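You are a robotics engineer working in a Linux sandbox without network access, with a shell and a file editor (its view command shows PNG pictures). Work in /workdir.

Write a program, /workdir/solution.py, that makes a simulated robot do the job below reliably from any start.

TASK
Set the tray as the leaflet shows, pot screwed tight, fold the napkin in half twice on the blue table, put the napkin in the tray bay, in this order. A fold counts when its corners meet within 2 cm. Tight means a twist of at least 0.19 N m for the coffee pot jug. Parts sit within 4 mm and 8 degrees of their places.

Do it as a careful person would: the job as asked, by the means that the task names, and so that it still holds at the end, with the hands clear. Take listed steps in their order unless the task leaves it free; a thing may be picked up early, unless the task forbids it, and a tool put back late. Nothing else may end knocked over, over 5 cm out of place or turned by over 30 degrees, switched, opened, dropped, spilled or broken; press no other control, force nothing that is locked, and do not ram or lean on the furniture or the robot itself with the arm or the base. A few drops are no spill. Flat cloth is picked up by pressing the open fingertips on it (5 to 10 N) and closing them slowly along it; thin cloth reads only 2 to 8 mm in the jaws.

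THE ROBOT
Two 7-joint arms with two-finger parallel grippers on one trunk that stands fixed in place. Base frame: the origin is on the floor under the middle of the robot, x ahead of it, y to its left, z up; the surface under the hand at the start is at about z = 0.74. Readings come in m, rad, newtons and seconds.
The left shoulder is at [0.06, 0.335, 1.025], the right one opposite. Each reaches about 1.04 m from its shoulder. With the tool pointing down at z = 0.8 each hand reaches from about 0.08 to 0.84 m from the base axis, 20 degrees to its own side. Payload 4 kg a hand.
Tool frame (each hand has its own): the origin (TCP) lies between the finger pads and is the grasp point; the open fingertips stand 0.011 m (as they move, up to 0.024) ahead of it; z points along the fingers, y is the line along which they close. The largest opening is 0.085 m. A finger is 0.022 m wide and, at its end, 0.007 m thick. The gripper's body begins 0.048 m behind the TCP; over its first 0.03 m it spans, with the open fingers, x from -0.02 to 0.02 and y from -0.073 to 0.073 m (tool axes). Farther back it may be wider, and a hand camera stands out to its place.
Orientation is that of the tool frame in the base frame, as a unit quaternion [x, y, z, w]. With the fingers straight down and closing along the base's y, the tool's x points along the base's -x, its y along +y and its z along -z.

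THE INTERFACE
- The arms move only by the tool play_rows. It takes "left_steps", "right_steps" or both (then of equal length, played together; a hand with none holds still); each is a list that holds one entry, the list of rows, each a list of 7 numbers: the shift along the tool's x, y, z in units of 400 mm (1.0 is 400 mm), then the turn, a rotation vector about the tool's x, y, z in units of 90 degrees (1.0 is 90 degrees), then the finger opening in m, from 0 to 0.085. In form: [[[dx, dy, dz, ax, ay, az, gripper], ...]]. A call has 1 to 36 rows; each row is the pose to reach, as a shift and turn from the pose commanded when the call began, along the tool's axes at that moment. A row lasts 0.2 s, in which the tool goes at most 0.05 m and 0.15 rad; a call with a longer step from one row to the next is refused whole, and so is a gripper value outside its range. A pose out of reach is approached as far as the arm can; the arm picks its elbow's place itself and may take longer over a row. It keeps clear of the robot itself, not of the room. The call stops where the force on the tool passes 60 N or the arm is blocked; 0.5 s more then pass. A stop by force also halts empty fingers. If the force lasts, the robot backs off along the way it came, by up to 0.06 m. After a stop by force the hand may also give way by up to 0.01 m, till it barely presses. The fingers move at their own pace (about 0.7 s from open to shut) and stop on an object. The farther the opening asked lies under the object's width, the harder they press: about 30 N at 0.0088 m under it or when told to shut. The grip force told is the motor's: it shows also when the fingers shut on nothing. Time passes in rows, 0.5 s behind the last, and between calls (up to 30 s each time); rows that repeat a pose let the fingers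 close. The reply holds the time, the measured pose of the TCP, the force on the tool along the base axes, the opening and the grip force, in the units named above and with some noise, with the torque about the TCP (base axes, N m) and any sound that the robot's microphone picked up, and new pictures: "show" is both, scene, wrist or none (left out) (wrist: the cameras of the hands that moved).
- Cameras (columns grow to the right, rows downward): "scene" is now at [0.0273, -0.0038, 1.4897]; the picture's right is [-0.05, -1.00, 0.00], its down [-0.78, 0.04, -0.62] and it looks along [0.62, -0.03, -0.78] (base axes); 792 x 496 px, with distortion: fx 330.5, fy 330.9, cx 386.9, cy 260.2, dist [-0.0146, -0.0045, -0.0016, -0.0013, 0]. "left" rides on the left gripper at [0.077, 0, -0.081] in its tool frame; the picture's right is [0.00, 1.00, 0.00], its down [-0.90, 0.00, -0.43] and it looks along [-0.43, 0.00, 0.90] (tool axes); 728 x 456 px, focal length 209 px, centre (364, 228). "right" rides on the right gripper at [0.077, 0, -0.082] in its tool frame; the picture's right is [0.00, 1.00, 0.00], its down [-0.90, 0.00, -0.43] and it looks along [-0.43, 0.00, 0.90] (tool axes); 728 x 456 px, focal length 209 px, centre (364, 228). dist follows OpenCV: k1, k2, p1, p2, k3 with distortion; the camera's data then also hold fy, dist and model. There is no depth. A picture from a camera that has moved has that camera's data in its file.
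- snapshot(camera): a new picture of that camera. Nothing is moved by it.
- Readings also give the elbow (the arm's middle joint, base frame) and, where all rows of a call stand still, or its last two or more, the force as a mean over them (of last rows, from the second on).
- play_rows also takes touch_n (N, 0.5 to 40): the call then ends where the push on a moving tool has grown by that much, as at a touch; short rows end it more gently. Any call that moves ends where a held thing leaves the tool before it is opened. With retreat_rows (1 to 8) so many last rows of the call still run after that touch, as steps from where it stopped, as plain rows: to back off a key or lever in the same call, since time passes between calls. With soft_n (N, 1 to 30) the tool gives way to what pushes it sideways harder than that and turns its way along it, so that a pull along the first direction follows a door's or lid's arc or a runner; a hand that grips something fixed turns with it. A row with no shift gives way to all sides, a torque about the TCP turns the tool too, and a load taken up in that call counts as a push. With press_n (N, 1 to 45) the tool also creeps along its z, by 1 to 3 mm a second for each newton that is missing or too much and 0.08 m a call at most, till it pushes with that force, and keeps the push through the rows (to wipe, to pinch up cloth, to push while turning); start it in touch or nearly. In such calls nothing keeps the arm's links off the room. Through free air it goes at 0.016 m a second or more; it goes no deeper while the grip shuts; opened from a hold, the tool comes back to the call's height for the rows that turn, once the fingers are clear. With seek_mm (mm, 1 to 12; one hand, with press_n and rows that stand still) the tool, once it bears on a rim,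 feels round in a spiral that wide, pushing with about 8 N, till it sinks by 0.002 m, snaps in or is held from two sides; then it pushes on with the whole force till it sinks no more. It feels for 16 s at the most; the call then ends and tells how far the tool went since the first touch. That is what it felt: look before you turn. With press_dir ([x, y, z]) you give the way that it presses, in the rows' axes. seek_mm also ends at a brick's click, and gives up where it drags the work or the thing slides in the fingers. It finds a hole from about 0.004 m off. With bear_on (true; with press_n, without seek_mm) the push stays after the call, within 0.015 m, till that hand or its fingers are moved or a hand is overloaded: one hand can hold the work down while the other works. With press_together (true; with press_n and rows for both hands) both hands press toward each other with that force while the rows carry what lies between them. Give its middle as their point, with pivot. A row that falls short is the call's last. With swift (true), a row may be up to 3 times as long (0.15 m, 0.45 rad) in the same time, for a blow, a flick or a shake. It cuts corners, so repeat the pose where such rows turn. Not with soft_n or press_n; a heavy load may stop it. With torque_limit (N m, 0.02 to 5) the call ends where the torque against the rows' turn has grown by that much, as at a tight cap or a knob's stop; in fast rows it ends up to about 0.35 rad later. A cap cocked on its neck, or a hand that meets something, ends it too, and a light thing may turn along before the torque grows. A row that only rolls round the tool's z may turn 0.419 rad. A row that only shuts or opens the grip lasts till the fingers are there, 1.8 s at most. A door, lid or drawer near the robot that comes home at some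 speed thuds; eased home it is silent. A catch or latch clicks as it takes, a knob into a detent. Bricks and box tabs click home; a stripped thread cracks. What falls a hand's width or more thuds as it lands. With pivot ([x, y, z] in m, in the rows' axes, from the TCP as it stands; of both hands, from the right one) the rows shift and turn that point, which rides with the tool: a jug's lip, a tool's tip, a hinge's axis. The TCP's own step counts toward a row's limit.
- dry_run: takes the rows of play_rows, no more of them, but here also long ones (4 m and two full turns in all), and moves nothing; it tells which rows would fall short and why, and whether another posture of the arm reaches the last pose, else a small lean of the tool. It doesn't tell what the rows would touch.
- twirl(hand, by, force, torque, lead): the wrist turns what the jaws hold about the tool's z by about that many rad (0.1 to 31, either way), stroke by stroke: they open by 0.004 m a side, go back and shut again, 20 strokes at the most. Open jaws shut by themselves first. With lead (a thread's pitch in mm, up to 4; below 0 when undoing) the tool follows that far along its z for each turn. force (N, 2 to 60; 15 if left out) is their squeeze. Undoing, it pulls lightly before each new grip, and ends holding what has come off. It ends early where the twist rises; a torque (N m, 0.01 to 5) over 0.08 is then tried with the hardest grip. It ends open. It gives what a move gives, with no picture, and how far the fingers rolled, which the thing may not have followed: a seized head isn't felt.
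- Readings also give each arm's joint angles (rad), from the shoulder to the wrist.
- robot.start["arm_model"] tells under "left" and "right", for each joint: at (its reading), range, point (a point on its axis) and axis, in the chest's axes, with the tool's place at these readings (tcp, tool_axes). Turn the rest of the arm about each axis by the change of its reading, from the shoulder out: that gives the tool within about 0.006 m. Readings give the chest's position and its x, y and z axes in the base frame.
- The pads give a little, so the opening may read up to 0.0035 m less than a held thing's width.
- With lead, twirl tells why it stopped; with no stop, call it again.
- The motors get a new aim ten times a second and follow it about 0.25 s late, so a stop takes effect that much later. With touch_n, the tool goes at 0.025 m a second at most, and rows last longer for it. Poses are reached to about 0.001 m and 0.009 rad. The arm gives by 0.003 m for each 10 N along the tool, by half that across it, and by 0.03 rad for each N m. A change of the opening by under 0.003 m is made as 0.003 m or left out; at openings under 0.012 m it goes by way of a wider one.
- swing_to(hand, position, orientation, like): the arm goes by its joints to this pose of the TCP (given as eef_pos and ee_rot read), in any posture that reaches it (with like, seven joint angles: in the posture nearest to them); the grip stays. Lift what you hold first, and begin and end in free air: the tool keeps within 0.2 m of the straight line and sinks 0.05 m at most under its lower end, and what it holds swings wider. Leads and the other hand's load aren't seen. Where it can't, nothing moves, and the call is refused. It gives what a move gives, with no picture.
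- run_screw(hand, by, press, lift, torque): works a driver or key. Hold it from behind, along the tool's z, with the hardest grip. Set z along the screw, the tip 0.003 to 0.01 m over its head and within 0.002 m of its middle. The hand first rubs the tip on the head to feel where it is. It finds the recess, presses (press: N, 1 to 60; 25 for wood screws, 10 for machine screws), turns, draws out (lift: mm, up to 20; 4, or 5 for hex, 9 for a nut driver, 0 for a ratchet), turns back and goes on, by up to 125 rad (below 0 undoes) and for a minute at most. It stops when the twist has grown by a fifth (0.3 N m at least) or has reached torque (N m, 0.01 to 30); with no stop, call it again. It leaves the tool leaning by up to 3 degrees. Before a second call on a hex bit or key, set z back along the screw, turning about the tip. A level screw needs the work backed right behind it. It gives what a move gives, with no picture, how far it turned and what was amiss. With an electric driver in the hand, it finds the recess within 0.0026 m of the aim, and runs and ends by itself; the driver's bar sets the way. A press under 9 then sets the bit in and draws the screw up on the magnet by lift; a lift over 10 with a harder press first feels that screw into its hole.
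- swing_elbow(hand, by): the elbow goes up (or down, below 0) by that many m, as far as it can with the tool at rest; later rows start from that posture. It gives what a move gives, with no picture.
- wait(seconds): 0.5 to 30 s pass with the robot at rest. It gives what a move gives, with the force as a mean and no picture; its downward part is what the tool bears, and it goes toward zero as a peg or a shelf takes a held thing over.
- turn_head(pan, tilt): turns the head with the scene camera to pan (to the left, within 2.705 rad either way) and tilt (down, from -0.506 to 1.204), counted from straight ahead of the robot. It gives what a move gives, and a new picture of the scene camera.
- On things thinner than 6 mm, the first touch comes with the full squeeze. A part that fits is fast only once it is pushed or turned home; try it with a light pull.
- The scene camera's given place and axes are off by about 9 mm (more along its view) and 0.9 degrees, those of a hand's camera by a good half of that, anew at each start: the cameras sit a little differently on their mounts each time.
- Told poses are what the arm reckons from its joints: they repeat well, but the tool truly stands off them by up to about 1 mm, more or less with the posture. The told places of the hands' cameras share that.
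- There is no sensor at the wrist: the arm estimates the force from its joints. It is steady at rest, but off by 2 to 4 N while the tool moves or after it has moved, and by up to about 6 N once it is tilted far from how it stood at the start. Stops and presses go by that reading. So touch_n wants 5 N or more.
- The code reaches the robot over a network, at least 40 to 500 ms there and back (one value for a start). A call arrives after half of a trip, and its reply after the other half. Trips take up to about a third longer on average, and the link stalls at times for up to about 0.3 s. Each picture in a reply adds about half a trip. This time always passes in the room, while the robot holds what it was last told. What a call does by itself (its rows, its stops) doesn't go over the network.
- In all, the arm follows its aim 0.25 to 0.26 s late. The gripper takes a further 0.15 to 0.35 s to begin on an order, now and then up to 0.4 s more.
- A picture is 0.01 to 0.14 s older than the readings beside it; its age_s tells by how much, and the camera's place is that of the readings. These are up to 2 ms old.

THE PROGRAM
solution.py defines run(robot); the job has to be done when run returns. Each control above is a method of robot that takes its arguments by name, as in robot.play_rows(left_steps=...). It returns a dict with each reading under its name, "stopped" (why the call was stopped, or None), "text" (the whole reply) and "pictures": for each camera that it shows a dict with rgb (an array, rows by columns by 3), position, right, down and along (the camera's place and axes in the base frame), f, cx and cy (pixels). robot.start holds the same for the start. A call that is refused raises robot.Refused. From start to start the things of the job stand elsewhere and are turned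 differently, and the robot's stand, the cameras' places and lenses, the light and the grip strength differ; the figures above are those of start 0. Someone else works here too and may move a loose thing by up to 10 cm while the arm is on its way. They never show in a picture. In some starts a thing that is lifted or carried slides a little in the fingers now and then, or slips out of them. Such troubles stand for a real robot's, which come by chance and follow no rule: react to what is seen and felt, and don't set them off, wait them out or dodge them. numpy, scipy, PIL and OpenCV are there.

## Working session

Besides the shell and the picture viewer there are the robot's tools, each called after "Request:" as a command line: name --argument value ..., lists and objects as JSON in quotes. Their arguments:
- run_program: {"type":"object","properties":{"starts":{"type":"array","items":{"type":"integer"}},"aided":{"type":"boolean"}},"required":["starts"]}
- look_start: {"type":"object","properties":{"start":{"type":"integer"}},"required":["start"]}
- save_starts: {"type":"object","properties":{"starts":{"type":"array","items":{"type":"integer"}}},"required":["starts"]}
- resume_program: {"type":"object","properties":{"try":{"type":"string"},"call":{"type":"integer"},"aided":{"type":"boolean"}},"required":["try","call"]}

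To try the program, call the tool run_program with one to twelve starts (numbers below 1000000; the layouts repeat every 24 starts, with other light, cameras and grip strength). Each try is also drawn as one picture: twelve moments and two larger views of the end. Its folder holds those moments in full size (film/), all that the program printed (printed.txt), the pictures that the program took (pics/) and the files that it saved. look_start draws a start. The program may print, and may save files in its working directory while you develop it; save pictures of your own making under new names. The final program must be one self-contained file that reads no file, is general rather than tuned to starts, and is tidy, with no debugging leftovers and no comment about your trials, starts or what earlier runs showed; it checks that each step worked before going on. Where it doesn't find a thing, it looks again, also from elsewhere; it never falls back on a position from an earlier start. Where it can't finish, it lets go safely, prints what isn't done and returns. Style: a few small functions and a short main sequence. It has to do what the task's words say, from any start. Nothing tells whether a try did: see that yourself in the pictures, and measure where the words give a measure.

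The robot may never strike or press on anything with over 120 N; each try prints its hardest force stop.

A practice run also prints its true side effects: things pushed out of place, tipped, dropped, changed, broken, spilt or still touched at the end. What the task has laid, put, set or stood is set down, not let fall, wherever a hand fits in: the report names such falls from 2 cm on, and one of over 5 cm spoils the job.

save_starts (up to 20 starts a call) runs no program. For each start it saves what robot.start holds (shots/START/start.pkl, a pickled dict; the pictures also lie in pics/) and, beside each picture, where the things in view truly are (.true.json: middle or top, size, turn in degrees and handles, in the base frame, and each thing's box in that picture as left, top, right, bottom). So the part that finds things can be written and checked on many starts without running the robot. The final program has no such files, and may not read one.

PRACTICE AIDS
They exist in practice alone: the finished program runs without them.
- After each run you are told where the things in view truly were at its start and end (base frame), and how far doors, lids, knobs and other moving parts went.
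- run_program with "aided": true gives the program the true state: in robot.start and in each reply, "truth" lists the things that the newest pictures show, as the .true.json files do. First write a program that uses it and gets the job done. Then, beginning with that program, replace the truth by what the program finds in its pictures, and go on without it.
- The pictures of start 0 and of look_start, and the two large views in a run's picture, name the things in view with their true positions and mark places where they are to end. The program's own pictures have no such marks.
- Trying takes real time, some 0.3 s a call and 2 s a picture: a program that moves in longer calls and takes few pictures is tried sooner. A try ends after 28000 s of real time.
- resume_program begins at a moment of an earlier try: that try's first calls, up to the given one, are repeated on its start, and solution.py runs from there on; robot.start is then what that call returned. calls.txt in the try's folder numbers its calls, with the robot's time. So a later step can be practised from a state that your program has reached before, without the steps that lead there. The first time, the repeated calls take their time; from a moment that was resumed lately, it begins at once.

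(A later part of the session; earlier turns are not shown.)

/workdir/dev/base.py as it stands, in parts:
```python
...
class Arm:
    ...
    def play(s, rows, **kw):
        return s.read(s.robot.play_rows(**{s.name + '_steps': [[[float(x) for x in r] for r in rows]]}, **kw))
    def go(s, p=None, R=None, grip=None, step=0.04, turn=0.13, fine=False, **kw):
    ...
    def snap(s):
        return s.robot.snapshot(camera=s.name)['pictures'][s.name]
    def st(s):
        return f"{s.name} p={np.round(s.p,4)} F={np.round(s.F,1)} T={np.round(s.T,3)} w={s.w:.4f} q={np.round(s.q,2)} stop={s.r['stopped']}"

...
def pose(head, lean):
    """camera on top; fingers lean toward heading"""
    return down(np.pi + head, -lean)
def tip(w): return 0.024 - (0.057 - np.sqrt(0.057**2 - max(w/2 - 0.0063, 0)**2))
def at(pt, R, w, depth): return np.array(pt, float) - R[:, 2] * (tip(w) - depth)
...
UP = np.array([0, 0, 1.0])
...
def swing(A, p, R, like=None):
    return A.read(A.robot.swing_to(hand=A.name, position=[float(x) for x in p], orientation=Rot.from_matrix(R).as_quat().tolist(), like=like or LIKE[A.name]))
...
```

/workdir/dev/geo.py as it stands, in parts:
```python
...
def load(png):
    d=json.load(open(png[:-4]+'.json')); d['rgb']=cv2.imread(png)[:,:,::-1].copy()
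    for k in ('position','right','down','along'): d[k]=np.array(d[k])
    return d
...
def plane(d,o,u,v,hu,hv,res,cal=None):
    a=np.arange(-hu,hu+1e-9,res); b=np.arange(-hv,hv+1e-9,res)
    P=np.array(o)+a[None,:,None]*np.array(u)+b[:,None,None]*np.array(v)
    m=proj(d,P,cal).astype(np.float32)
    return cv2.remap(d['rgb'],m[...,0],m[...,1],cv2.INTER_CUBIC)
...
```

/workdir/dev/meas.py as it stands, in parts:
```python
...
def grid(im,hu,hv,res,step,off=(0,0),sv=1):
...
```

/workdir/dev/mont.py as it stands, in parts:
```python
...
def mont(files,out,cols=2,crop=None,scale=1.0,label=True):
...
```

```bash
cd /workdir; cat dev/e3.py dev/e4.py dev/e5.py; cat dev/geo.py dev/meas.py dev/mont.py; cat v/tab.txt | head -60
```

```text
def carry(robot, A, name, src, dst, w, depth, lean=0.3, hs=None, hd=None, op=0.018, over=0.05, release=True, squeeze=0.005):
    src = np.array(src)
    for k in range(3):
        R = pose(heading(A, src) if hs is None else hs, lean)
        p = at(src, R, w, depth)
        A.go(np.r_[p[:2], max(0.87, A.p[2]) if k == 0 else 0.86], R, grip=min(0.085, w + op)); A.go(p + 0.035 * UP, R, fine=True)
        c = find(robot, A, name, src); d = np.linalg.norm(c - src[:2]); src[:2] = c
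        if d < 0.002: break
    A.go(p, R, step=0.01); print(name, 'at', A.st())
    A.play(A.rows(grip=w - squeeze)); print(' grip', A.st(), A.r[A.name + '_grip_force'])
    R2 = pose(heading(A, dst) if hd is None else hd, lean); p2 = at(dst, R2, w, depth)
    zc = max(p[2] + 0.09, p2[2] + over)
    A.go(np.r_[p[:2], zc], R, step=0.02); A.snap()
    A.go(np.r_[p2[:2], zc], R2); A.go(p2 + over * UP, R2, fine=True); print(' over', A.st()); A.snap()
    A.go(p2 + 0.012 * UP, R2, step=0.01, touch_n=8); print(' near', A.st())
    A.go(p2 - 0.004 * UP, R2, step=0.003, touch_n=6); print(' down', A.st(), 'dz', np.round(A.p - p2, 4))
    if release:
        A.play(A.rows(grip=w + 0.012)); A.go(A.p + 0.06 * UP, step=0.02); r = robot.snapshot(camera=A.name); tell(r, name)
def run(robot):
    L, A = Arm(robot, 'left'), Arm(robot, 'right')
    T = robot.start['truth']
    def th(n, i=0): return [t for t in T if t['name'] == n][i]
    def xy(n, i=0): return np.array(th(n, i)['centre'][:2])
    swing(L, [0.5, 0.4, 1.0], pose(0, 0.3)); swing(A, [0.5, -0.2, 1.0], pose(0, 0.3)); print(L.st()); print(A.st())
    pot = xy('coffee tray') + [0.055, 0.139]
    carry(robot, A, 'coffee pot boiler', [*xy('coffee pot boiler'), 0.74 + 0.053], [*pot, 0.745 + 0.053], 0.054, 0.004, over=0.03, lean=0.65)
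    carry(robot, A, 'coffee funnel', [*xy('coffee funnel'), th('coffee funnel')['foot_top_z'][1] - 0.001], [*pot, 0.745 + 0.065], 0.046, 0.005, over=0.06)
    carry(robot, A, 'filter gasket', [*xy('filter gasket'), 0.7635], [*pot, 0.745 + 0.069], 0.046, 0.003, over=0.02)
    y = np.radians(th('coffee pot jug')['yaw']); c = xy('coffee pot jug') - 0.010 * np.array([np.cos(y), np.sin(y)])
    h = (y + np.pi / 2) % np.pi - np.pi / 2
    carry(robot, A, 'coffee pot jug', [*c, 0.74 + 0.068], [*pot, 0.745 + 0.054 + 0.068], 0.072, 0.012, lean=0, hs=h, hd=0.5, over=0.04, release=False)
    r = robot.snapshot(camera='scene'); tell(r, 'pot', 'funnel', 'gasket')
def brief(robot):
    r = robot.snapshot(camera='scene')
    d = {t['name'][-3:]: t for t in r['truth']}
    return f"jug {d['jug']['yaw']} boiler {d['ler']['yaw']} rel {(d['jug']['yaw']-d['ler']['yaw']+180)%360-180} tilt {d['jug']['tilt']} z {d['jug']['centre'][2]} tray {d['ray']['centre'][:2]}"
def hd(A): return np.degrees(np.arctan2(A.R[1, 1], A.R[0, 1])) + 90
def stroke(A, c, a, step=0.08, **kw):
    n = int(np.ceil(abs(a) / step)); up = A.R.T @ UP
    rows = [[0, 0, 0, *(up * a * (i + 1) / n / (np.pi / 2)), A.grip] for i in range(n)]
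    if 'press_n' in kw: kw['press_dir'] = (-up).tolist()
    return A.play(rows, pivot=(A.R.T @ (c - A.p)).tolist(), **kw)
def run(robot):
    L, A = Arm(robot, 'left'), Arm(robot, 'right')
    A.play(A.rows(grip=0.085)); A.go(A.p + 0.04 * UP)
    c = np.array([0.6738, -0.061, 0.871]); h = np.radians(52)
    A.go(R=pose(-1.0, 0)); R = pose(h, 0.5); p = at(c, R, 0.072, 0.016)
    A.go(p + 0.045 * UP, R); A.go(p, fine=True); A.play(A.rows(grip=0.0)); print(A.st(), brief(robot))
    def do(a, f):
        r = stroke(A, c, a, **({'press_n': f} if f else {})); T = A.T[2]
        print(a, f, 'hd', round(hd(A), 1), 'z', A.p[2], A.F, T, A.w, (r['stopped'] or '')[:80], brief(robot))
    do(0.25, 0); do(-0.5, 0); do(-0.3, 4); do(0.25, 0); do(-0.3, 8); do(0.2, 0); do(-0.3, 14); do(0.2, 0); do(0.2, 4); do(0.2, 8); do(0.2, 12); do(-0.5, 0)
def run(robot):
    L, A = Arm(robot, 'left'), Arm(robot, 'right')
    swing(A, [0.5, -0.3, 1.0], pose(0.5, 0.6))
    A.go([0.55, -0.12, 0.93], pose(1.57, 1.75), fine=True); print(A.st())
    swing(L, [0.55, 0.1, 0.99], pose(-1.57, 0)); L.go([0.55, 0.0, 0.99], pose(-1.57, 0), fine=True); print(L.st())
    for w in (0.085, 0.073, 0.046, 0.016, 0.0):
        L.play(L.rows(grip=w)); A.snap(); print(L.st(), L.R.round(3).tolist())
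    L.go([0.55, 0.06, 0.99]); L.go([0.55, 0.06, 0.99], pose(0, 0), fine=True); A.snap();  print(L.st())
    L.go([0.55, 0.06, 0.88], pose(0, 0), fine=True); A.snap();  print(L.st())
    L.go([0.55, 0.0, 0.99], pose(0, 0), fine=True); A.snap();  print(L.st())
    L.go([0.55, 0.13, 0.9]); L.go([0.55, 0.13, 0.88], pose(-1.57, 0), fine=True); A.snap();  print(L.st())
    # finger tip reach by touching the table
    L.go([0.5, 0.5, 0.95], pose(0.3, 0)); 
    for w in (0.085, 0.046, 0.0):
        L.go([0.62, 0.54, 0.775], pose(0.3, 0), grip=w, fine=True); L.play(L.rows()); L.go([0.62, 0.54, 0.745], step=0.002, touch_n=6); L.read(robot.wait(seconds=0.5)); print(L.st())
    L.go([0.62, 0.54, 0.8])
import json,cv2,numpy as np,glob
from scipy.spatial.transform import Rotation as Rot
from scipy.optimize import least_squares
def load(png):
    d=json.load(open(png[:-4]+'.json')); d['rgb']=cv2.imread(png)[:,:,::-1].copy()
    for k in ('position','right','down','along'): d[k]=np.array(d[k])
    return d
def cam(d,cal=None):
    A=np.c_[d['right'],d['down'],d['along']]; u,_,vt=np.linalg.svd(A); A=u@vt; p=d['position']
    if cal is not None: p=p+A@cal[:3]; A=A@Rot.from_rotvec(cal[3:6]).as_matrix()
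    return p,A
def proj(d,P,cal=None):
    p,A=cam(d,cal); q=(np.asarray(P)-p)@A; x=q[...,0]/q[...,2]; y=q[...,1]/q[...,2]
    if 'dist' in d:
        k1,k2,p1,p2,k3=d['dist']; r=x*x+y*y; g=1+r*(k1+r*(k2+r*k3))
        x,y=x*g+2*p1*x*y+p2*(r+2*x*x),y*g+p1*(r+2*y*y)+2*p2*x*y
    return np.stack([d['f']*x+d['cx'],d.get('fy',d['f'])*y+d['cy']],-1)
def plane(d,o,u,v,hu,hv,res,cal=None):
    a=np.arange(-hu,hu+1e-9,res); b=np.arange(-hv,hv+1e-9,res)
    P=np.array(o)+a[None,:,None]*np.array(u)+b[:,None,None]*np.array(v)
    m=proj(d,P,cal).astype(np.float32)
    return cv2.remap(d['rgb'],m[...,0],m[...,1],cv2.INTER_CUBIC)
def ba(pics,verbose=True):
    sift=cv2.SIFT_create(contrastThreshold=0.015); K=[]
    for d in pics:
        g=cv2.cvtColor(d['rgb'],cv2.COLOR_RGB2GRAY); m=np.ones_like(g); m[265:]=0
        g2=cv2.resize(g,None,fx=2,fy=2,interpolation=cv2.INTER_CUBIC)
        k,de=sift.detectAndCompute(g2,cv2.resize(m,None,fx=2,fy=2)); K.append((np.array([x.pt for x in k])/2-0.25-0.125,de))
    M=[]
    for i in range(len(pics)):
        for j in range(i):
            ms=cv2.BFMatcher().knnMatch(K[i][1],K[j][1],k=2)
            ms=[a for a,b in ms if a.distance<0.75*b.distance]
            if len(ms)>6 and np.linalg.norm(pics[i]['position']-pics[j]['position'])>0.02: M.append((i,j,K[i][0][[a.queryIdx for a in ms]],K[j][0][[a.trainIdx for a in ms]]))
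    def ray(d,uv,cal):
        p,A=cam(d,cal); r=np.c_[(uv[:,0]-d['cx'])/d['f'],(uv[:,1]-d['cy'])/d['f'],np.ones(len(uv))]@A.T
        return p,r/np.linalg.norm(r,axis=1)[:,None]
    def res(cal):
        o=[]
        for i,j,a,b in M:
            p,r=ray(pics[i],a,cal); q,s=ray(pics[j],b,cal); t=(q-p)/np.linalg.norm(q-p)
            n1=np.cross(t,r);n2=np.cross(t,s)
            o.append(np.sum(n1*s,1)/np.sqrt(np.sum(n1**2,1)+np.sum(n2**2,1))*209)
        return np.concatenate(o)
    x=np.zeros(6)
    for fs in (3,1,0.4): r=least_squares(res,x,loss='cauchy',f_scale=fs,x_scale=0.01); x=r.x
    e=r.fun; ok=abs(e)<1
    if verbose: print('n',len(e),ok.sum(),'rms',e[ok].std(),'cal',np.round(x[:3]*1e3,2),np.round(np.degrees(x[3:]),3),'sd',np.round(np.sqrt(np.diag(np.linalg.inv(r.jac.T@r.jac)))*0.4*1e3,2))
    return x
if __name__=='__main__':
    P=[load(p) for p in sorted(glob.glob('runs/00[34]_start0/pics/*right.png'))]
    x=ba(P); np.save('v/cal0r.npy',x)
import sys; sys.path.insert(0,'dev')
from geo import *; from mont import mont
cal=np.load('v/cal0r.npy')
def grid(im,hu,hv,res,step,off=(0,0),sv=1):
    im=im.copy(); o=im.copy()
    for a in np.arange(-200,200,step):
        x=int(round((a/1e3+hu)/res)); y=int(round((a/1e3+hv)/res))
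        cv2.line(o,(x,0),(x,9999),(0,255,0),1); cv2.line(o,(0,y),(9999,y),(0,255,0),1)
    im=cv2.addWeighted(im,0.75,o,0.25,0)
    for a in np.arange(-200,200,step*2):
        x=int(round((a/1e3+hu)/res)); y=int(round((a/1e3+hv)/res))
        cv2.putText(im,str(a+off[0]),(x-8,10),0,0.38,(255,255,0),1); cv2.putText(im,str(sv*a+off[1]),(0,y+4),0,0.38,(255,255,0),1)
    return im[:,:,::-1]
def side(png,c,h=0.04,hu=0.045,zc=0.035,cal=cal,res=0.00018):
    d=load(png); p,_=cam(d,cal); v=np.r_[c[0]-p[0],c[1]-p[1],0]; v/=np.linalg.norm(v); u=np.array([v[1],-v[0],0])
    return grid(plane(d,[c[0],c[1],0.74+zc],u,[0,0,-1],hu,h,res,cal),hu,h,res,5,(0,int(zc*1e3)),-1)
def top(png,c,z,h=0.045,cal=cal,res=0.00018):
    d=load(png); return grid(plane(d,[c[0],c[1],z],[0,-1,0],[-1,0,0],h,h,res,cal),h,h,res,5)
if __name__=='__main__':
    R='runs/004_start0/pics/'; Q='runs/003_start0/pics/'
    mont([side(R+'028_right.png',(.522,-.329)),side(R+'031_right.png',(.53,-.155)),side(R+'031_right.png',(.53,-.225)),side(R+'039_right.png',(.537,.089)),
      side(R+'035_right.png',(.532,-.05),0.045,zc=0.04),side(R+'039_right.png',(.626,.066)),side(R+'035_right.png',(.706,.012)),side(Q+'043_right.png',(.812,.027))],'v/a.png',4)
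import sys,cv2,numpy as np
def mont(files,out,cols=2,crop=None,scale=1.0,label=True):
    ims=[]
    for f in files:
        im=cv2.imread(f) if isinstance(f,str) else f
        if crop: im=im[crop[1]:crop[3],crop[0]:crop[2]]
        if scale!=1: im=cv2.resize(im,None,fx=scale,fy=scale,interpolation=cv2.INTER_CUBIC if scale>1 else cv2.INTER_AREA)
        im=im.copy()
        if label and isinstance(f,str): cv2.putText(im,f[-32:],(3,12),0,0.42,(0,255,255),1)
        ims.append(im)
    h=max(i.shape[0] for i in ims);w=max(i.shape[1] for i in ims)
    rows=(len(ims)+cols-1)//cols
    M=np.zeros((rows*h,cols*w,3),np.uint8)
    for k,i in enumerate(ims): M[k//cols*h:k//cols*h+i.shape[0],k%cols*w:k%cols*w+i.shape[1]]=i
    cv2.imwrite(out,M)
if __name__=='__main__':
    import argparse
    a=argparse.ArgumentParser();a.add_argument('out');a.add_argument('files',nargs='+');a.add_argument('-c',type=int,default=2);a.add_argument('-s',type=float,default=1);a.add_argument('--crop')
    a=a.parse_args();mont(a.files,a.out,a.c,[int(x) for x in a.crop.split(',')] if a.crop else None,a.s)
== coffee pot boiler
0 {'centre': [0.812, 0.027, 0.772], 'size': [0.071, 0.071, 0.064], 'yaw': -70.0, 'tilt': 0, 'foot_top_z': [0.74, 0.804]}
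1 {'centre': [0.785, 0.073, 0.772], 'size': [0.071, 0.071, 0.064], 'yaw': -69.0, 'tilt': 0, 'foot_top_z': [0.74, 0.804]}
2 {'centre': [0.703, 0.123, 0.772], 'size': [0.071, 0.071, 0.064], 'yaw': -106.0, 'tilt': 0, 'foot_top_z': [0.74, 0.804]}
3 {'centre': [0.829, -0.126, 0.772], 'size': [0.071, 0.071, 0.064], 'yaw': -115.0, 'tilt': 0, 'foot_top_z': [0.74, 0.804]}
4 {'centre': [0.702, -0.025, 0.772], 'size': [0.071, 0.071, 0.064], 'yaw': -80.0, 'tilt': 0, 'foot_top_z': [0.74, 0.804]}
5 {'centre': [0.7, -0.075, 0.772], 'size': [0.071, 0.071, 0.064], 'yaw': -90.0, 'tilt': 0, 'foot_top_z': [0.74, 0.804]}
6 {'centre': [0.769, -0.034, 0.772], 'size': [0.071, 0.071, 0.064], 'yaw': 70.0, 'tilt': 0, 'foot_top_z': [0.74, 0.804]}
7 {'centre': [0.771, 0.101, 0.772], 'size': [0.071, 0.071, 0.064], 'yaw': 6.0, 'tilt': 0, 'foot_top_z': [0.74, 0.804]}
8 {'centre': [0.826, 0.125, 0.772], 'size': [0.071, 0.071, 0.064], 'yaw': 18.0, 'tilt': 0, 'foot_top_z': [0.74, 0.804]}
9 {'centre': [0.831, 0.083, 0.772], 'size': [0.071, 0.071, 0.064], 'yaw': 160.0, 'tilt': 0, 'foot_top_z': [0.74, 0.804]}
10 {'centre': [0.891, -0.11, 0.772], 'size': [0.071, 0.071, 0.064], 'yaw': -92.0, 'tilt': 0, 'foot_top_z': [0.74, 0.804]}
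11 {'centre': [0.747, 0.003, 0.772], 'size': [0.071, 0.071, 0.064], 'yaw': -82.0, 'tilt': 0, 'foot_top_z': [0.74, 0.804]}
12 {'centre': [0.815, 0.069, 0.772], 'size': [0.071, 0.071, 0.064], 'yaw': -1.0, 'tilt': 0, 'foot_top_z': [0.74, 0.804]}
13 {'centre': [0.866, 0.107, 0.772], 'size': [0.071, 0.071, 0.064], 'yaw': -4.0, 'tilt': 0, 'foot_top_z': [0.74, 0.804]}
14 {'centre': [0.797, 0.028, 0.772], 'size': [0.071, 0.071, 0.064], 'yaw': -178.0, 'tilt': 0, 'foot_top_z': [0.74, 0.804]}
15 {'centre': [0.784, 0.03, 0.772], 'size': [0.071, 0.071, 0.064], 'yaw': -106.0, 'tilt': 0, 'foot_top_z': [0.74, 0.804]}
16 {'centre': [0.838, 0.112, 0.772], 'size': [0.071, 0.071, 0.064], 'yaw': 174.0, 'tilt': 0, 'foot_top_z': [0.74, 0.804]}
17 {'centre': [0.795, -0.032, 0.772], 'size': [0.071, 0.071, 0.064], 'yaw': -10.0, 'tilt': 0, 'foot_top_z': [0.74, 0.804]}
18 {'centre': [0.805, -0.078, 0.772], 'size': [0.071, 0.071, 0.064], 'yaw': -114.0, 'tilt': 0, 'foot_top_z': [0.74, 0.804]}
19 {'centre': [0.836, -0.073, 0.772], 'size': [0.071, 0.071, 0.064], 'yaw': -102.0, 'tilt': 0, 'foot_top_z': [0.74, 0.804]}
20 {'centre': [0.75, 0.039, 0.772], 'size': [0.071, 0.071, 0.064], 'yaw': 162.0, 'tilt': 0, 'foot_top_z': [0.74, 0.804]}
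21 {'centre': [0.763, 0.022, 0.772], 'size': [0.071, 0.071, 0.064], 'yaw': -16.0, 'tilt': 0, 'foot_top_z': [0.74, 0.804]}
22 {'centre': [0.847, 0.101, 0.772], 'size': [0.071, 0.071, 0.064], 'yaw': -21.0, 'tilt': 0, 'foot_top_z': [0.74, 0.804]}
23 {'centre': [0.787, 0.037, 0.772], 'size': [0.071, 0.071, 0.064], 'yaw': 13.0, 'tilt': 0, 'foot_top_z': [0.74, 0.804]}
24 {'centre': [0.812, 0.027, 0.772], 'size': [0.071, 0.071, 0.064], 'yaw': -70.0, 'tilt': 0, 'foot_top_z': [0.74, 0.804]}
25 {'centre': [0.785, 0.073, 0.772], 'size': [0.071, 0.071, 0.064], 'yaw': -69.0, 'tilt': 0, 'foot_top_z': [0.74, 0.804]}
== coffee funnel
0 {'centre': [0.53, -0.155, 0.779], 'size': [0.046, 0.046, 0.049], 'yaw': -90.0, 'tilt': 0, 'foot_top_z': [0.754, 0.804]}
1 {'centre': [0.477, -0.16, 0.779], 'size': [0.046, 0.046, 0.049], 'yaw': -94.0, 'tilt': 0, 'foot_top_z': [0.754, 0.804]}
2 {'centre': [0.445, -0.117, 0.765], 'size': [0.046, 0.046, 0.049], 'yaw': -4.0, 'tilt': 0, 'foot_top_z': [0.74, 0.789]}
3 {'centre': [0.52, -0.388, 0.779], 'size': [0.046, 0.046, 0.049], 'yaw': -96.0, 'tilt': 0, 'foot_top_z': [0.754, 0.804]}
4 {'centre': [0.523, -0.033, 0.765], 'size': [0.046, 0.046, 0.049], 'yaw': 0.0, 'tilt': 0, 'foot_top_z': [0.74, 0.789]}
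5 {'centre': [0.425, -0.244, 0.779], 'size': [0.046, 0.046, 0.049], 'yaw': -86.0, 'tilt': 0, 'foot_top_z': [0.754, 0.804]}
6 {'centre': [0.68, 0.073, 0.765], 'size': [0.046, 0.046, 0.049], 'yaw': -24.0, 'tilt': 0, 'foot_top_z': [0.74, 0.789]}
7 {'centre': [0.436, -0.121, 0.765], 'size': [0.046, 0.046, 0.049], 'yaw': -21.0, 'tilt': 0, 'foot_top_z': [0.74, 0.789]}
8 {'centre': [0.487, -0.127, 0.779], 'size': [0.046, 0.046, 0.049], 'yaw': -99.0, 'tilt': 0, 'foot_top_z': [0.754, 0.804]}
9 {'centre': [0.455, -0.442, 0.765], 'size': [0.046, 0.046, 0.049], 'yaw': -136.0, 'tilt': 0, 'foot_top_z': [0.74, 0.789]}
10 {'centre': [0.482, -0.268, 0.779], 'size': [0.046, 0.046, 0.049], 'yaw': -85.0, 'tilt': 0, 'foot_top_z': [0.754, 0.804]}
11 {'centre': [0.465, 0.107, 0.765], 'size': [0.046, 0.046, 0.049], 'yaw': -64.0, 'tilt': 0, 'foot_top_z': [0.74, 0.789]}
12 {'centre': [0.52, -0.163, 0.779], 'size': [0.046, 0.046, 0.049], 'yaw': -87.0, 'tilt': 0, 'foot_top_z': [0.754, 0.804]}
13 {'centre': [0.534, -0.102, 0.779], 'size': [0.046, 0.046, 0.049], 'yaw': -82.0, 'tilt': 0, 'foot_top_z': [0.754, 0.804]}
14 {'centre': [0.476, -0.153, 0.779], 'size': [0.046, 0.046, 0.049], 'yaw': -87.0, 'tilt': 0, 'foot_top_z': [0.754, 0.804]}
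15 {'centre': [0.501, -0.181, 0.779], 'size': [0.046, 0.046, 0.049], 'yaw': -89.0, 'tilt': 0, 'foot_top_z': [0.754, 0.804]}
16 {'centre': [0.46, -0.275, 0.765], 'size': [0.046, 0.046, 0.049], 'yaw': -165.0, 'tilt': 0, 'foot_top_z': [0.74, 0.789]}
17 {'centre': [0.462, -0.219, 0.779], 'size': [0.046, 0.046, 0.049], 'yaw': -74.0, 'tilt': 0, 'foot_top_z': [0.754, 0.804]}
18 {'centre': [0.531, -0.25, 0.779], 'size': [0.046, 0.046, 0.049], 'yaw': -102.0, 'tilt': 0, 'foot_top_z': [0.754, 0.804]}
19 {'centre': [0.496, -0.315, 0.779], 'size': [0.046, 0.046, 0.049], 'yaw': -97.0, 'tilt': 0, 'foot_top_z': [0.754, 0.804]}
20 {'centre': [0.49, -0.157, 0.779], 'size': [0.046, 0.046, 0.049], 'yaw': -89.0, 'tilt': 0, 'foot_top_z': [0.754, 0.804]}
21 {'centre': [0.44, -0.161, 0.765], 'size': [0.046, 0.046, 0.049], 'yaw': 176.0, 'tilt': 0, 'foot_top_z': [0.74, 0.789]}
22 {'centre': [0.511, -0.285, 0.765], 'size': [0.046, 0.046, 0.049], 'yaw': 179.0, 'tilt': 0, 'foot_top_z': [0.74, 0.789]}
23 {'centre': [0.441, -0.157, 0.765], 'size': [0.046, 0.046, 0.049], 'yaw': 110.0, 'tilt': 0, 'foot_top_z': [0.74, 0.789]}
24 {'centre': [0.53, -0.155, 0.779], 'size': [0.046, 0.046, 0.049], 'yaw': -90.0, 'tilt': 0, 'foot_top_z': [0.754, 0.804]}
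25 {'centre': [0.477, -0.16, 0.779], 'size': [0.046, 0.046, 0.049], 'yaw': -94.0, 'tilt': 0, 'foot_top_z': [0.754, 0.804]}
== filter gasket
0 {'centre': [0.53, -0.225, 0.762], 'size': [0.046, 0.046, 0.006], 'yaw': -90.0, 'tilt': 0, 'foot_top_z': [0.759, 0.765]}
1 {'centre': [0.472, -0.23, 0.762], 'size': [0.046, 0.046, 0.006], 'yaw': -94.0, 'tilt': 0, 'foot_top_z': [0.759, 0.765]}
2 {'centre': [0.41, -0.194, 0.762], 'size': [0.046, 0.046, 0.006], 'yaw': -89.0, 'tilt': 0, 'foot_top_z': [0.759, 0.765]}
3 {'centre': [0.512, -0.458, 0.762], 'size': [0.046, 0.046, 0.006], 'yaw': -96.0, 'tilt': 0, 'foot_top_z': [0.759, 0.765]}
4 {'centre': [0.457, -0.351, 0.762], 'size': [0.046, 0.046, 0.006], 'yaw': -83.0, 'tilt': 0, 'foot_top_z': [0.759, 0.765]}
```

View /workdir/start0/pics/000_scene.png

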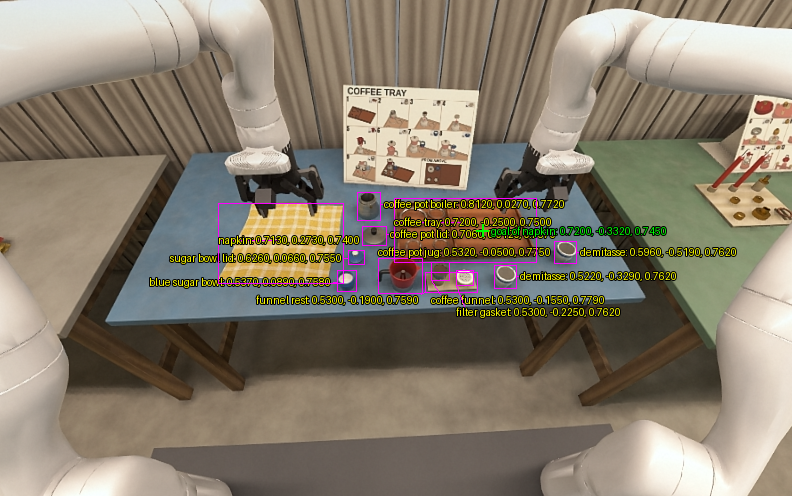

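```bash
cd /workdir; cat > dev/m3.py <<'EOF'
import sys; sys.path.insert(0,'dev')
from meas import *
R='runs/013_start0/pics/'
def v(n,c,hu=0.09,hv=0.075,dz=0.04):
    d=load(R+n+'_right.png')
    return grid(plane(d,[c[0],c[1],c[2]+dz],[1,0,0],[0,0,-1],hu,hv,0.0003,cal),hu,hv,0.0003,10,(0,int(dz*1e3)),-1)
c=(.5496,.0005-0.011,.9906)
mont([v('010',c),v('012',c),v('015',c),v('017',c),v('019',c),v('032',(.551,0,.9901))],'v/a.png',3)
EOF
python3 dev/m3.py; python3 dev/mont.py v/b.png runs/013_start0/pics/0{10,25,28,32,37}_right.png -c 2
```

```text
(no output)
```

View /workdir/v/a.png

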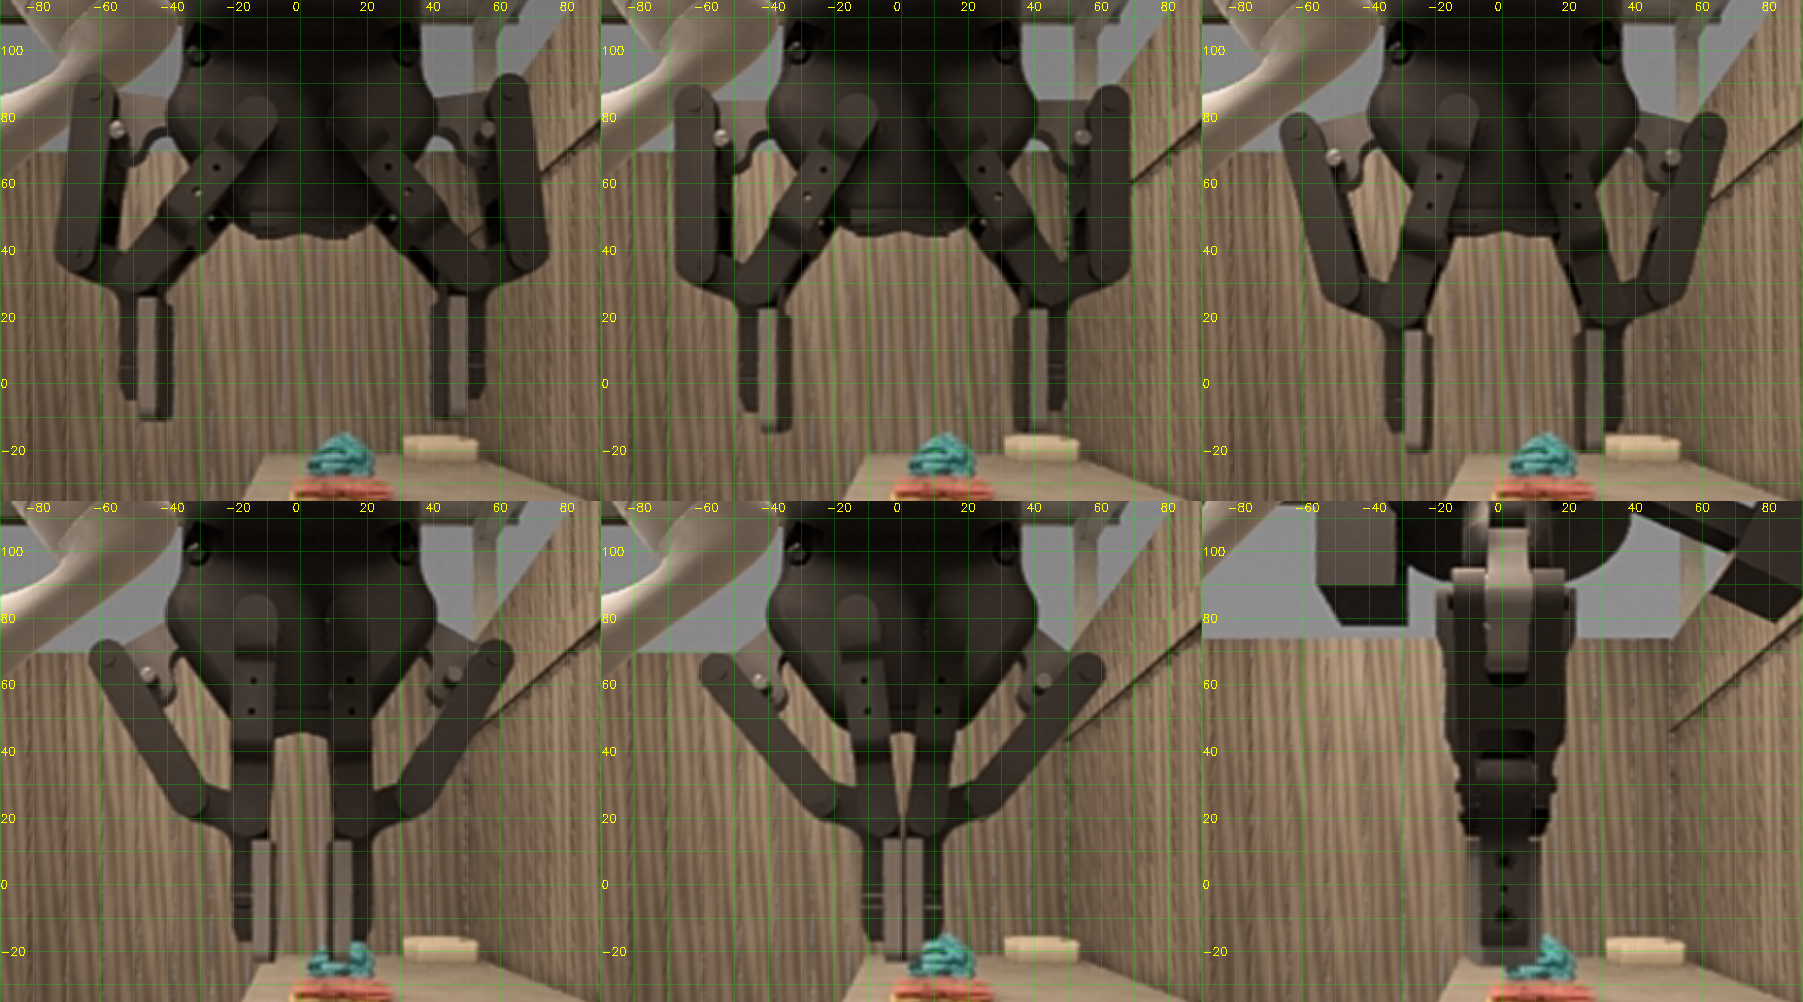

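View /workdir/v/b.png

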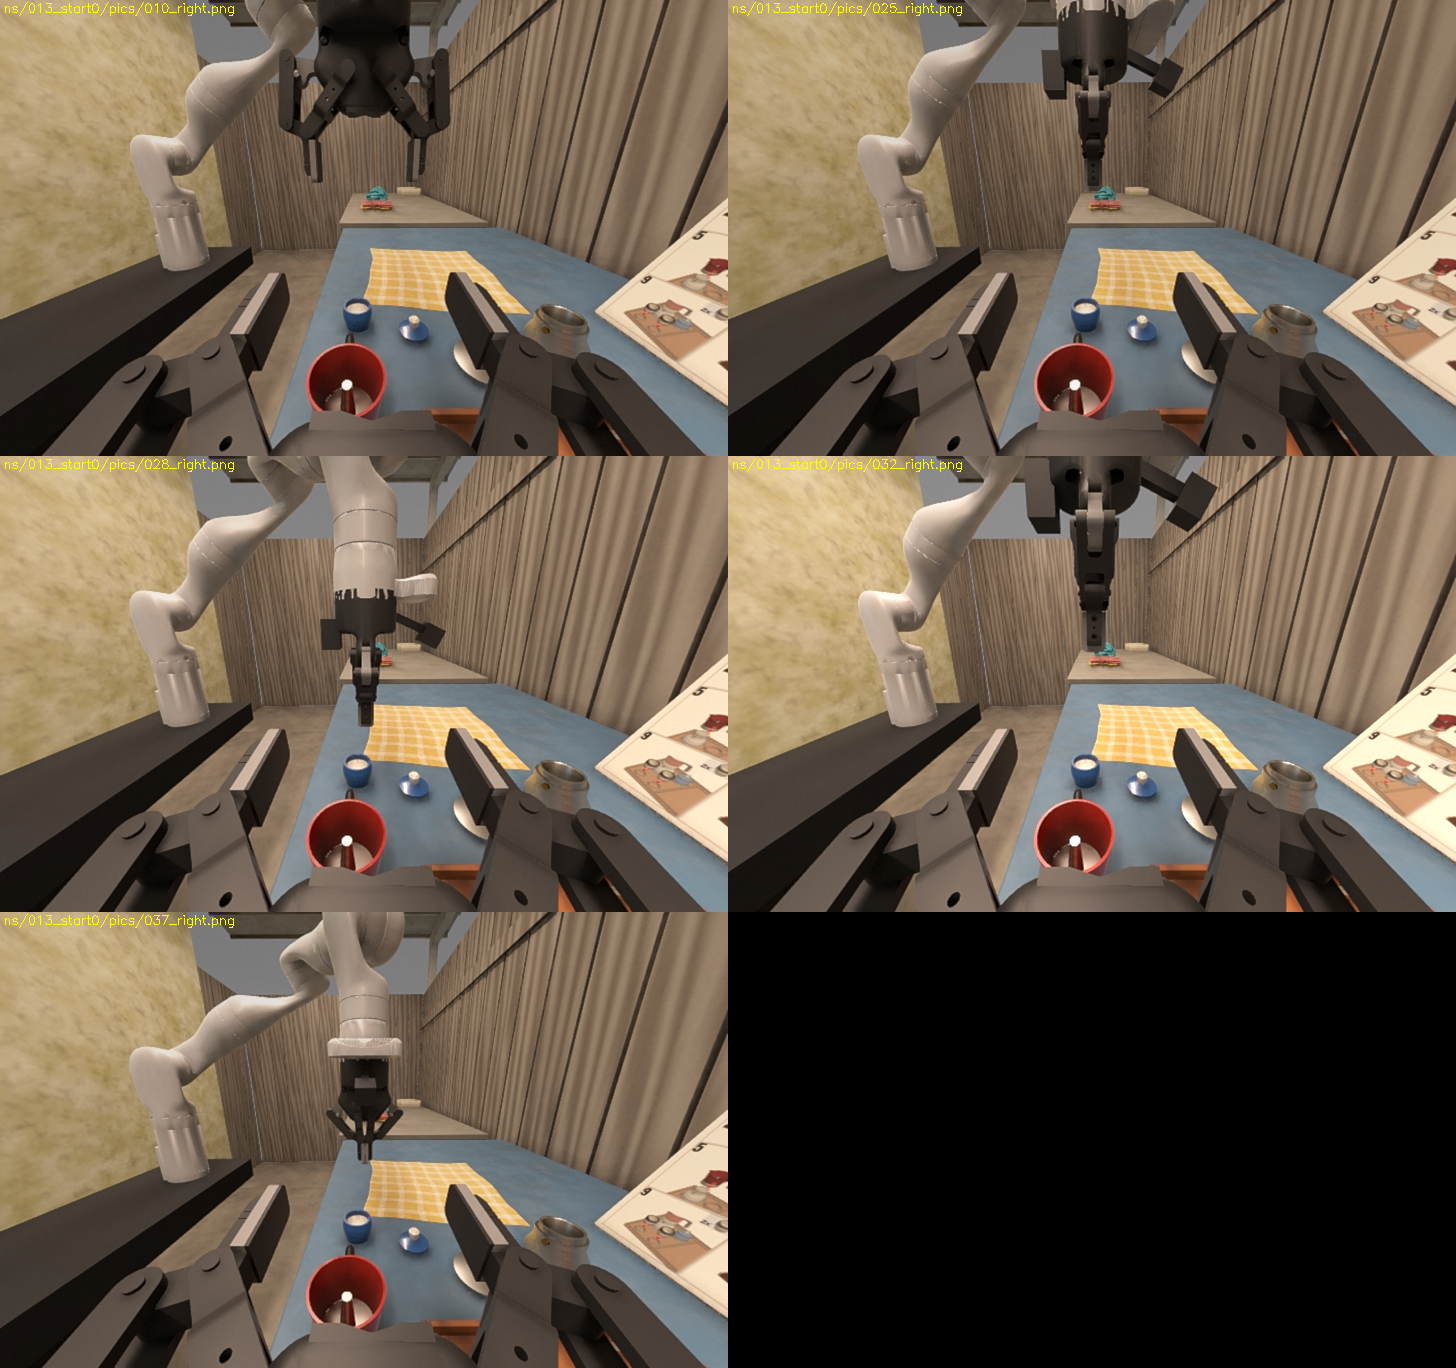

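```bash
cd /workdir
grep -A26 "== napkin" v/tab.txt | head -30; python3 - <<'EOF'
import json
d=json.load(open('/workdir/shots/0/pics/000_scene.true.json'))
print(json.dumps(d)[:3500])
EOF
```

```text
== napkin
0 {'centre': [0.713, 0.273, 0.74], 'corners': [[0.872, 0.411, 0.742], [0.57, 0.443, 0.741], [0.545, 0.141, 0.741], [0.847, 0.11, 0.741]], 'top_z': 0.742, 'lies_open': 1.0}
1 {'centre': [0.599, 0.327, 0.74], 'corners': [[0.775, 0.211, 0.741], [0.71, 0.506, 0.742], [0.412, 0.447, 0.741], [0.477, 0.152, 0.741]], 'top_z': 0.742, 'lies_open': 1.0}
2 {'centre': [0.539, 0.376, 0.74], 'corners': [[0.703, 0.508, 0.742], [0.402, 0.551, 0.741], [0.366, 0.251, 0.741], [0.667, 0.208, 0.741]], 'top_z': 0.742, 'lies_open': 1.0}
3 {'centre': [0.678, 0.186, 0.74], 'corners': [[0.86, 0.291, 0.742], [0.57, 0.38, 0.741], [0.487, 0.089, 0.741], [0.778, 0.0, 0.741]], 'top_z': 0.742, 'lies_open': 1.0}
4 {'centre': [0.547, 0.244, 0.74], 'corners': [[0.697, 0.392, 0.742], [0.394, 0.404, 0.741], [0.387, 0.102, 0.741], [0.691, 0.09, 0.741]], 'top_z': 0.742, 'lies_open': 1.0}
5 {'centre': [0.571, 0.205, 0.74], 'corners': [[0.758, 0.108, 0.741], [0.664, 0.395, 0.742], [0.374, 0.306, 0.741], [0.467, 0.019, 0.741]], 'top_z': 0.742, 'lies_open': 1.0}
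6 {'centre': [0.624, 0.297, 0.74], 'corners': [[0.794, 0.422, 0.742], [0.495, 0.477, 0.741], [0.446, 0.179, 0.741], [0.745, 0.124, 0.741]], 'top_z': 0.742, 'lies_open': 1.0}
7 {'centre': [0.647, 0.371, 0.74], 'corners': [[0.824, 0.256, 0.741], [0.758, 0.551, 0.742], [0.46, 0.49, 0.741], [0.526, 0.195, 0.741]], 'top_z': 0.742, 'lies_open': 1.0}
8 {'centre': [0.634, 0.382, 0.74], 'corners': [[0.805, 0.259, 0.741], [0.753, 0.557, 0.742], [0.452, 0.509, 0.741], [0.505, 0.212, 0.741]], 'top_z': 0.742, 'lies_open': 1.0}
9 {'centre': [0.669, 0.37, 0.74], 'corners': [[0.85, 0.263, 0.741], [0.772, 0.554, 0.742], [0.477, 0.481, 0.741], [0.556, 0.189, 0.741]], 'top_z': 0.742, 'lies_open': 1.0}
10 {'centre': [0.696, 0.169, 0.74], 'corners': [[0.846, 0.317, 0.742], [0.542, 0.329, 0.741], [0.537, 0.027, 0.741], [0.84, 0.015, 0.741]], 'top_z': 0.742, 'lies_open': 1.0}
11 {'centre': [0.677, 0.253, 0.74], 'corners': [[0.827, 0.105, 0.741], [0.821, 0.407, 0.742], [0.517, 0.406, 0.741], [0.524, 0.104, 0.741]], 'top_z': 0.742, 'lies_open': 1.0}
12 {'centre': [0.651, 0.292, 0.74], 'corners': [[0.804, 0.147, 0.741], [0.792, 0.449, 0.742], [0.488, 0.443, 0.741], [0.501, 0.141, 0.741]], 'top_z': 0.742, 'lies_open': 1.0}
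13 {'centre': [0.732, 0.372, 0.74], 'corners': [[0.917, 0.271, 0.741], [0.829, 0.56, 0.742], [0.537, 0.477, 0.741], [0.625, 0.188, 0.741]], 'top_z': 0.742, 'lies_open': 1.0}
14 {'centre': [0.573, 0.311, 0.74], 'corners': [[0.721, 0.161, 0.741], [0.72, 0.463, 0.742], [0.416, 0.468, 0.741], [0.417, 0.165, 0.741]], 'top_z': 0.742, 'lies_open': 1.0}
15 {'centre': [0.66, 0.341, 0.74], 'corners': [[0.856, 0.263, 0.741], [0.734, 0.539, 0.742], [0.454, 0.422, 0.741], [0.576, 0.145, 0.741]], 'top_z': 0.742, 'lies_open': 1.0}
16 {'centre': [0.556, 0.343, 0.74], 'corners': [[0.706, 0.492, 0.742], [0.402, 0.503, 0.741], [0.397, 0.2, 0.741], [0.701, 0.19, 0.741]], 'top_z': 0.742, 'lies_open': 1.0}
17 {'centre': [0.649, 0.276, 0.74], 'corners': [[0.828, 0.387, 0.742], [0.535, 0.466, 0.741], [0.462, 0.173, 0.741], [0.755, 0.094, 0.741]], 'top_z': 0.742, 'lies_open': 1.0}
18 {'centre': [0.686, 0.198, 0.74], 'corners': [[0.839, 0.053, 0.741], [0.827, 0.355, 0.742], [0.523, 0.349, 0.741], [0.535, 0.047, 0.741]], 'top_z': 0.742, 'lies_open': 1.0}
19 {'centre': [0.606, 0.219, 0.74], 'corners': [[0.755, 0.07, 0.741], [0.751, 0.372, 0.742], [0.447, 0.374, 0.741], [0.452, 0.071, 0.741]], 'top_z': 0.742, 'lies_open': 1.0}
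20 {'centre': [0.672, 0.279, 0.74], 'corners': [[0.831, 0.141, 0.741], [0.806, 0.442, 0.742], [0.503, 0.422, 0.741], [0.528, 0.121, 0.741]], 'top_z': 0.742, 'lies_open': 1.0}
21 {'centre': [0.604, 0.334, 0.74], 'corners': [[0.783, 0.445, 0.742], [0.49, 0.524, 0.741], [0.417, 0.231, 0.741], [0.71, 0.152, 0.741]], 'top_z': 0.742, 'lies_open': 1.0}
22 {'centre': [0.609, 0.391, 0.74], 'corners': [[0.796, 0.489, 0.742], [0.509, 0.589, 0.741], [0.416, 0.301, 0.741], [0.703, 0.202, 0.741]], 'top_z': 0.742, 'lies_open': 1.0}
23 {'centre': [0.635, 0.305, 0.74], 'corners': [[0.797, 0.171, 0.741], [0.765, 0.471, 0.742], [0.463, 0.445, 0.741], [0.495, 0.144, 0.741]], 'top_z': 0.742, 'lies_open': 1.0}
24 {'centre': [0.713, 0.273, 0.74], 'corners': [[0.872, 0.411, 0.742], [0.57, 0.443, 0.741], [0.545, 0.141, 0.741], [0.847, 0.11, 0.741]], 'top_z': 0.742, 'lies_open': 1.0}
25 {'centre': [0.599, 0.327, 0.74], 'corners': [[0.775, 0.211, 0.741], [0.711, 0.506, 0.742], [0.413, 0.447, 0.741], [0.477, 0.152, 0.741]], 'top_z': 0.742, 'lies_open': 1.0}
{"time_s": 0.0, "things": [{"name": "coffee pot boiler", "centre": [0.812, 0.027, 0.772], "size": [0.071, 0.071, 0.064], "yaw": -70.0, "tilt": 0, "foot_top_z": [0.74, 0.804], "box": [357, 192, 380, 220]}, {"name": "coffee funnel", "centre": [0.53, -0.155, 0.779], "size": [0.046, 0.046, 0.049], "yaw": -90.0, "tilt": 0, "foot_top_z": [0.754, 0.804], "box": [431, 262, 449, 280]}, {"name": "filter gasket", "centre": [0.53, -0.225, 0.762], "size": [0.046, 0.046, 0.006], "yaw": -90.0, "tilt": 0, "foot_top_z": [0.759, 0.765], "box": [456, 270, 473, 285]}, {"name": "coffee pot lid", "centre": [0.706, 0.012, 0.757], "size": [0.072, 0.072, 0.034], "yaw": -91.0, "tilt": 0, "foot_top_z": [0.74, 0.774], "box": [362, 226, 386, 245]}, {"name": "demitasse", "centre":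 [0.522, -0.329, 0.762], "size": [0.049, 0.047, 0.044], "yaw": 122.0, "tilt": 0, "foot_top_z": [0.74, 0.784], "box": [494, 265, 516, 288]}, {"name": "demitasse", "centre": [0.596, -0.519, 0.762], "size": [0.049, 0.047, 0.044], "yaw": -87.0, "tilt": 0, "foot_top_z": [0.74, 0.784], "box": [554, 241, 576, 263]}, {"name": "blue sugar bowl", "centre": [0.537, 0.089, 0.758], "size": [0.05, 0.05, 0.036], "yaw": -120.0, "tilt": 0, "foot_top_z": [0.74, 0.776], "box": [337, 270, 356, 291]}, {"name": "sugar bowl lid", "centre": [0.626, 0.066, 0.755], "size": [0.046, 0.046, 0.03], "yaw": -86.0, "tilt": 0, "foot_top_z": [0.74, 0.77], "box": [348, 250, 364, 264]}, {"name": "coffee pot jug", "centre": [0.532, -0.05, 0.775], "size": [0.112, 0.073, 0.07], "yaw": 90.0, "tilt": 0, "foot_top_z": [0.74, 0.81], "box": [378, 258, 422, 293]}, {"name": "napkin", "centre": [0.713, 0.273, 0.74], "corners": [[0.872, 0.411, 0.742], [0.57, 0.443, 0.741], [0.545, 0.141, 0.741], [0.847, 0.11, 0.741]], "top_z": 0.742, "own_corners": [[0.57, 0.443, 0.741], [0.545, 0.141, 0.741], [0.847, 0.11, 0.741], [0.872, 0.411, 0.742]], "lies_open": 1.0, "box": [218, 203, 343, 283]}, {"name": "blue table", "top": [0.815, 0.0, 0.74], "size": [1.38, 0.7], "yaw": -90.0}, {"name": "tray bay", "top": [0.72, -0.332, 0.745], "size": [0.21, 0.214], "yaw": -90.0}, {"name": "funnel rest", "centre": [0.53, -0.19, 0.759], "size": [0.13, 0.056, 0.039], "yaw": -90.0, "tilt": 0, "foot_top_z": [0.74, 0.779], "box": [425, 272, 477, 292]}, {"name": "coffee tray", "centre": [0.72, -0.25, 0.75], "size": [0.39, 0.23, 0.02], "yaw": -90.0, "tilt": 0, "foot_top_z": [0.74, 0.76], "box": [394, 198, 536, 262]}]}
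```

```bash
cd /workdir; cat > dev/c0.py <<'EOF'
def nap(robot, cam='scene'):
    r = robot.snapshot(camera=cam); t = [t for t in r['truth'] if t['name'] == 'napkin'][0]
    print('   nap', {k: v for k, v in t.items() if k not in ('name', 'box', 'corners')}); return np.array(t['own_corners'])
def pinch(A, xy, R, w0=0.04, f=7, n=8):
    p = at([*xy, 0.742], R, w0, 0) + 0.011 * abs(R[2, 0]) * UP
    A.go(p + 0.04 * UP, R, grip=w0); A.go(p + 0.006 * UP, R, fine=True)
    A.go(p - 0.008 * UP, R, step=0.003, touch_n=5); print(' touch', A.st())
    rows = [[0] * 6 + [w0]] * 2 + [[0] * 6 + [w0 * (1 - k / n)] for k in range(1, n + 1)] + [[0] * 7] * 2
    A.grip = 0; A.play(rows, press_n=f, press_dir=(-A.R.T @ UP).tolist()); print(' pinched', A.st(), A.r[A.name + '_grip_force'])
def path(A, pts, Rs=None, **kw):
    rows = []
    for i, p in enumerate(pts):
        R = A.R if Rs is None else Rs[i]
        rows.append([*(A.R.T @ (p - A.p) / 0.4), *(Rot.from_matrix(A.R.T @ R).as_rotvec() / (np.pi / 2)), A.grip])
    return A.play(rows, **kw)
EOF
cat > dev/c1.py <<'EOF'
def run(robot):
    L, A = Arm(robot, 'left'), Arm(robot, 'right')
    swing(A, [0.5, -0.25, 1.0], pose(0.3, 0.5)); A.go([0.55, -0.05, 0.92], pose(1.3, 1.3))
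    swing(L, [0.55, 0.5, 0.95], pose(0.0, 0.0))
    robot.turn_head(pan=0.4, tilt=0.9)
    C = nap(robot)
    C = C[np.argsort(C[:, 1])]; a, b = C[2:].mean(0), C[:2].mean(0); u = (b - a); u[2] = 0; D = np.linalg.norm(u); u /= D
    R = pose(0, 0)
    pinch(L, (a + 0.012 * u)[:2], R); L.snap(); nap(robot, 'right')
    p0 = L.p.copy(); r = (D - 0.024) / 2
    def arc(t): return p0 + u * r * (1 - np.cos(t)) + UP * r * 0.85 * np.sin(t)
    for t0, t1 in ((0, 0.5), (0.5, 1.5), (1.5, 2.4), (2.4, 3.08)):
        path(L, [arc(t) for t in np.linspace(t0, t1, 9)[1:]]); print(L.st()); L.snap(); nap(robot, 'right')
    L.play(L.rows(grip=0.04)); L.go(L.p + 0.15 * UP); L.snap(); nap(robot, 'right'); nap(robot)
EOF
cat dev/base.py dev/c0.py dev/c1.py > solution.py
```

```text
(no output)
```

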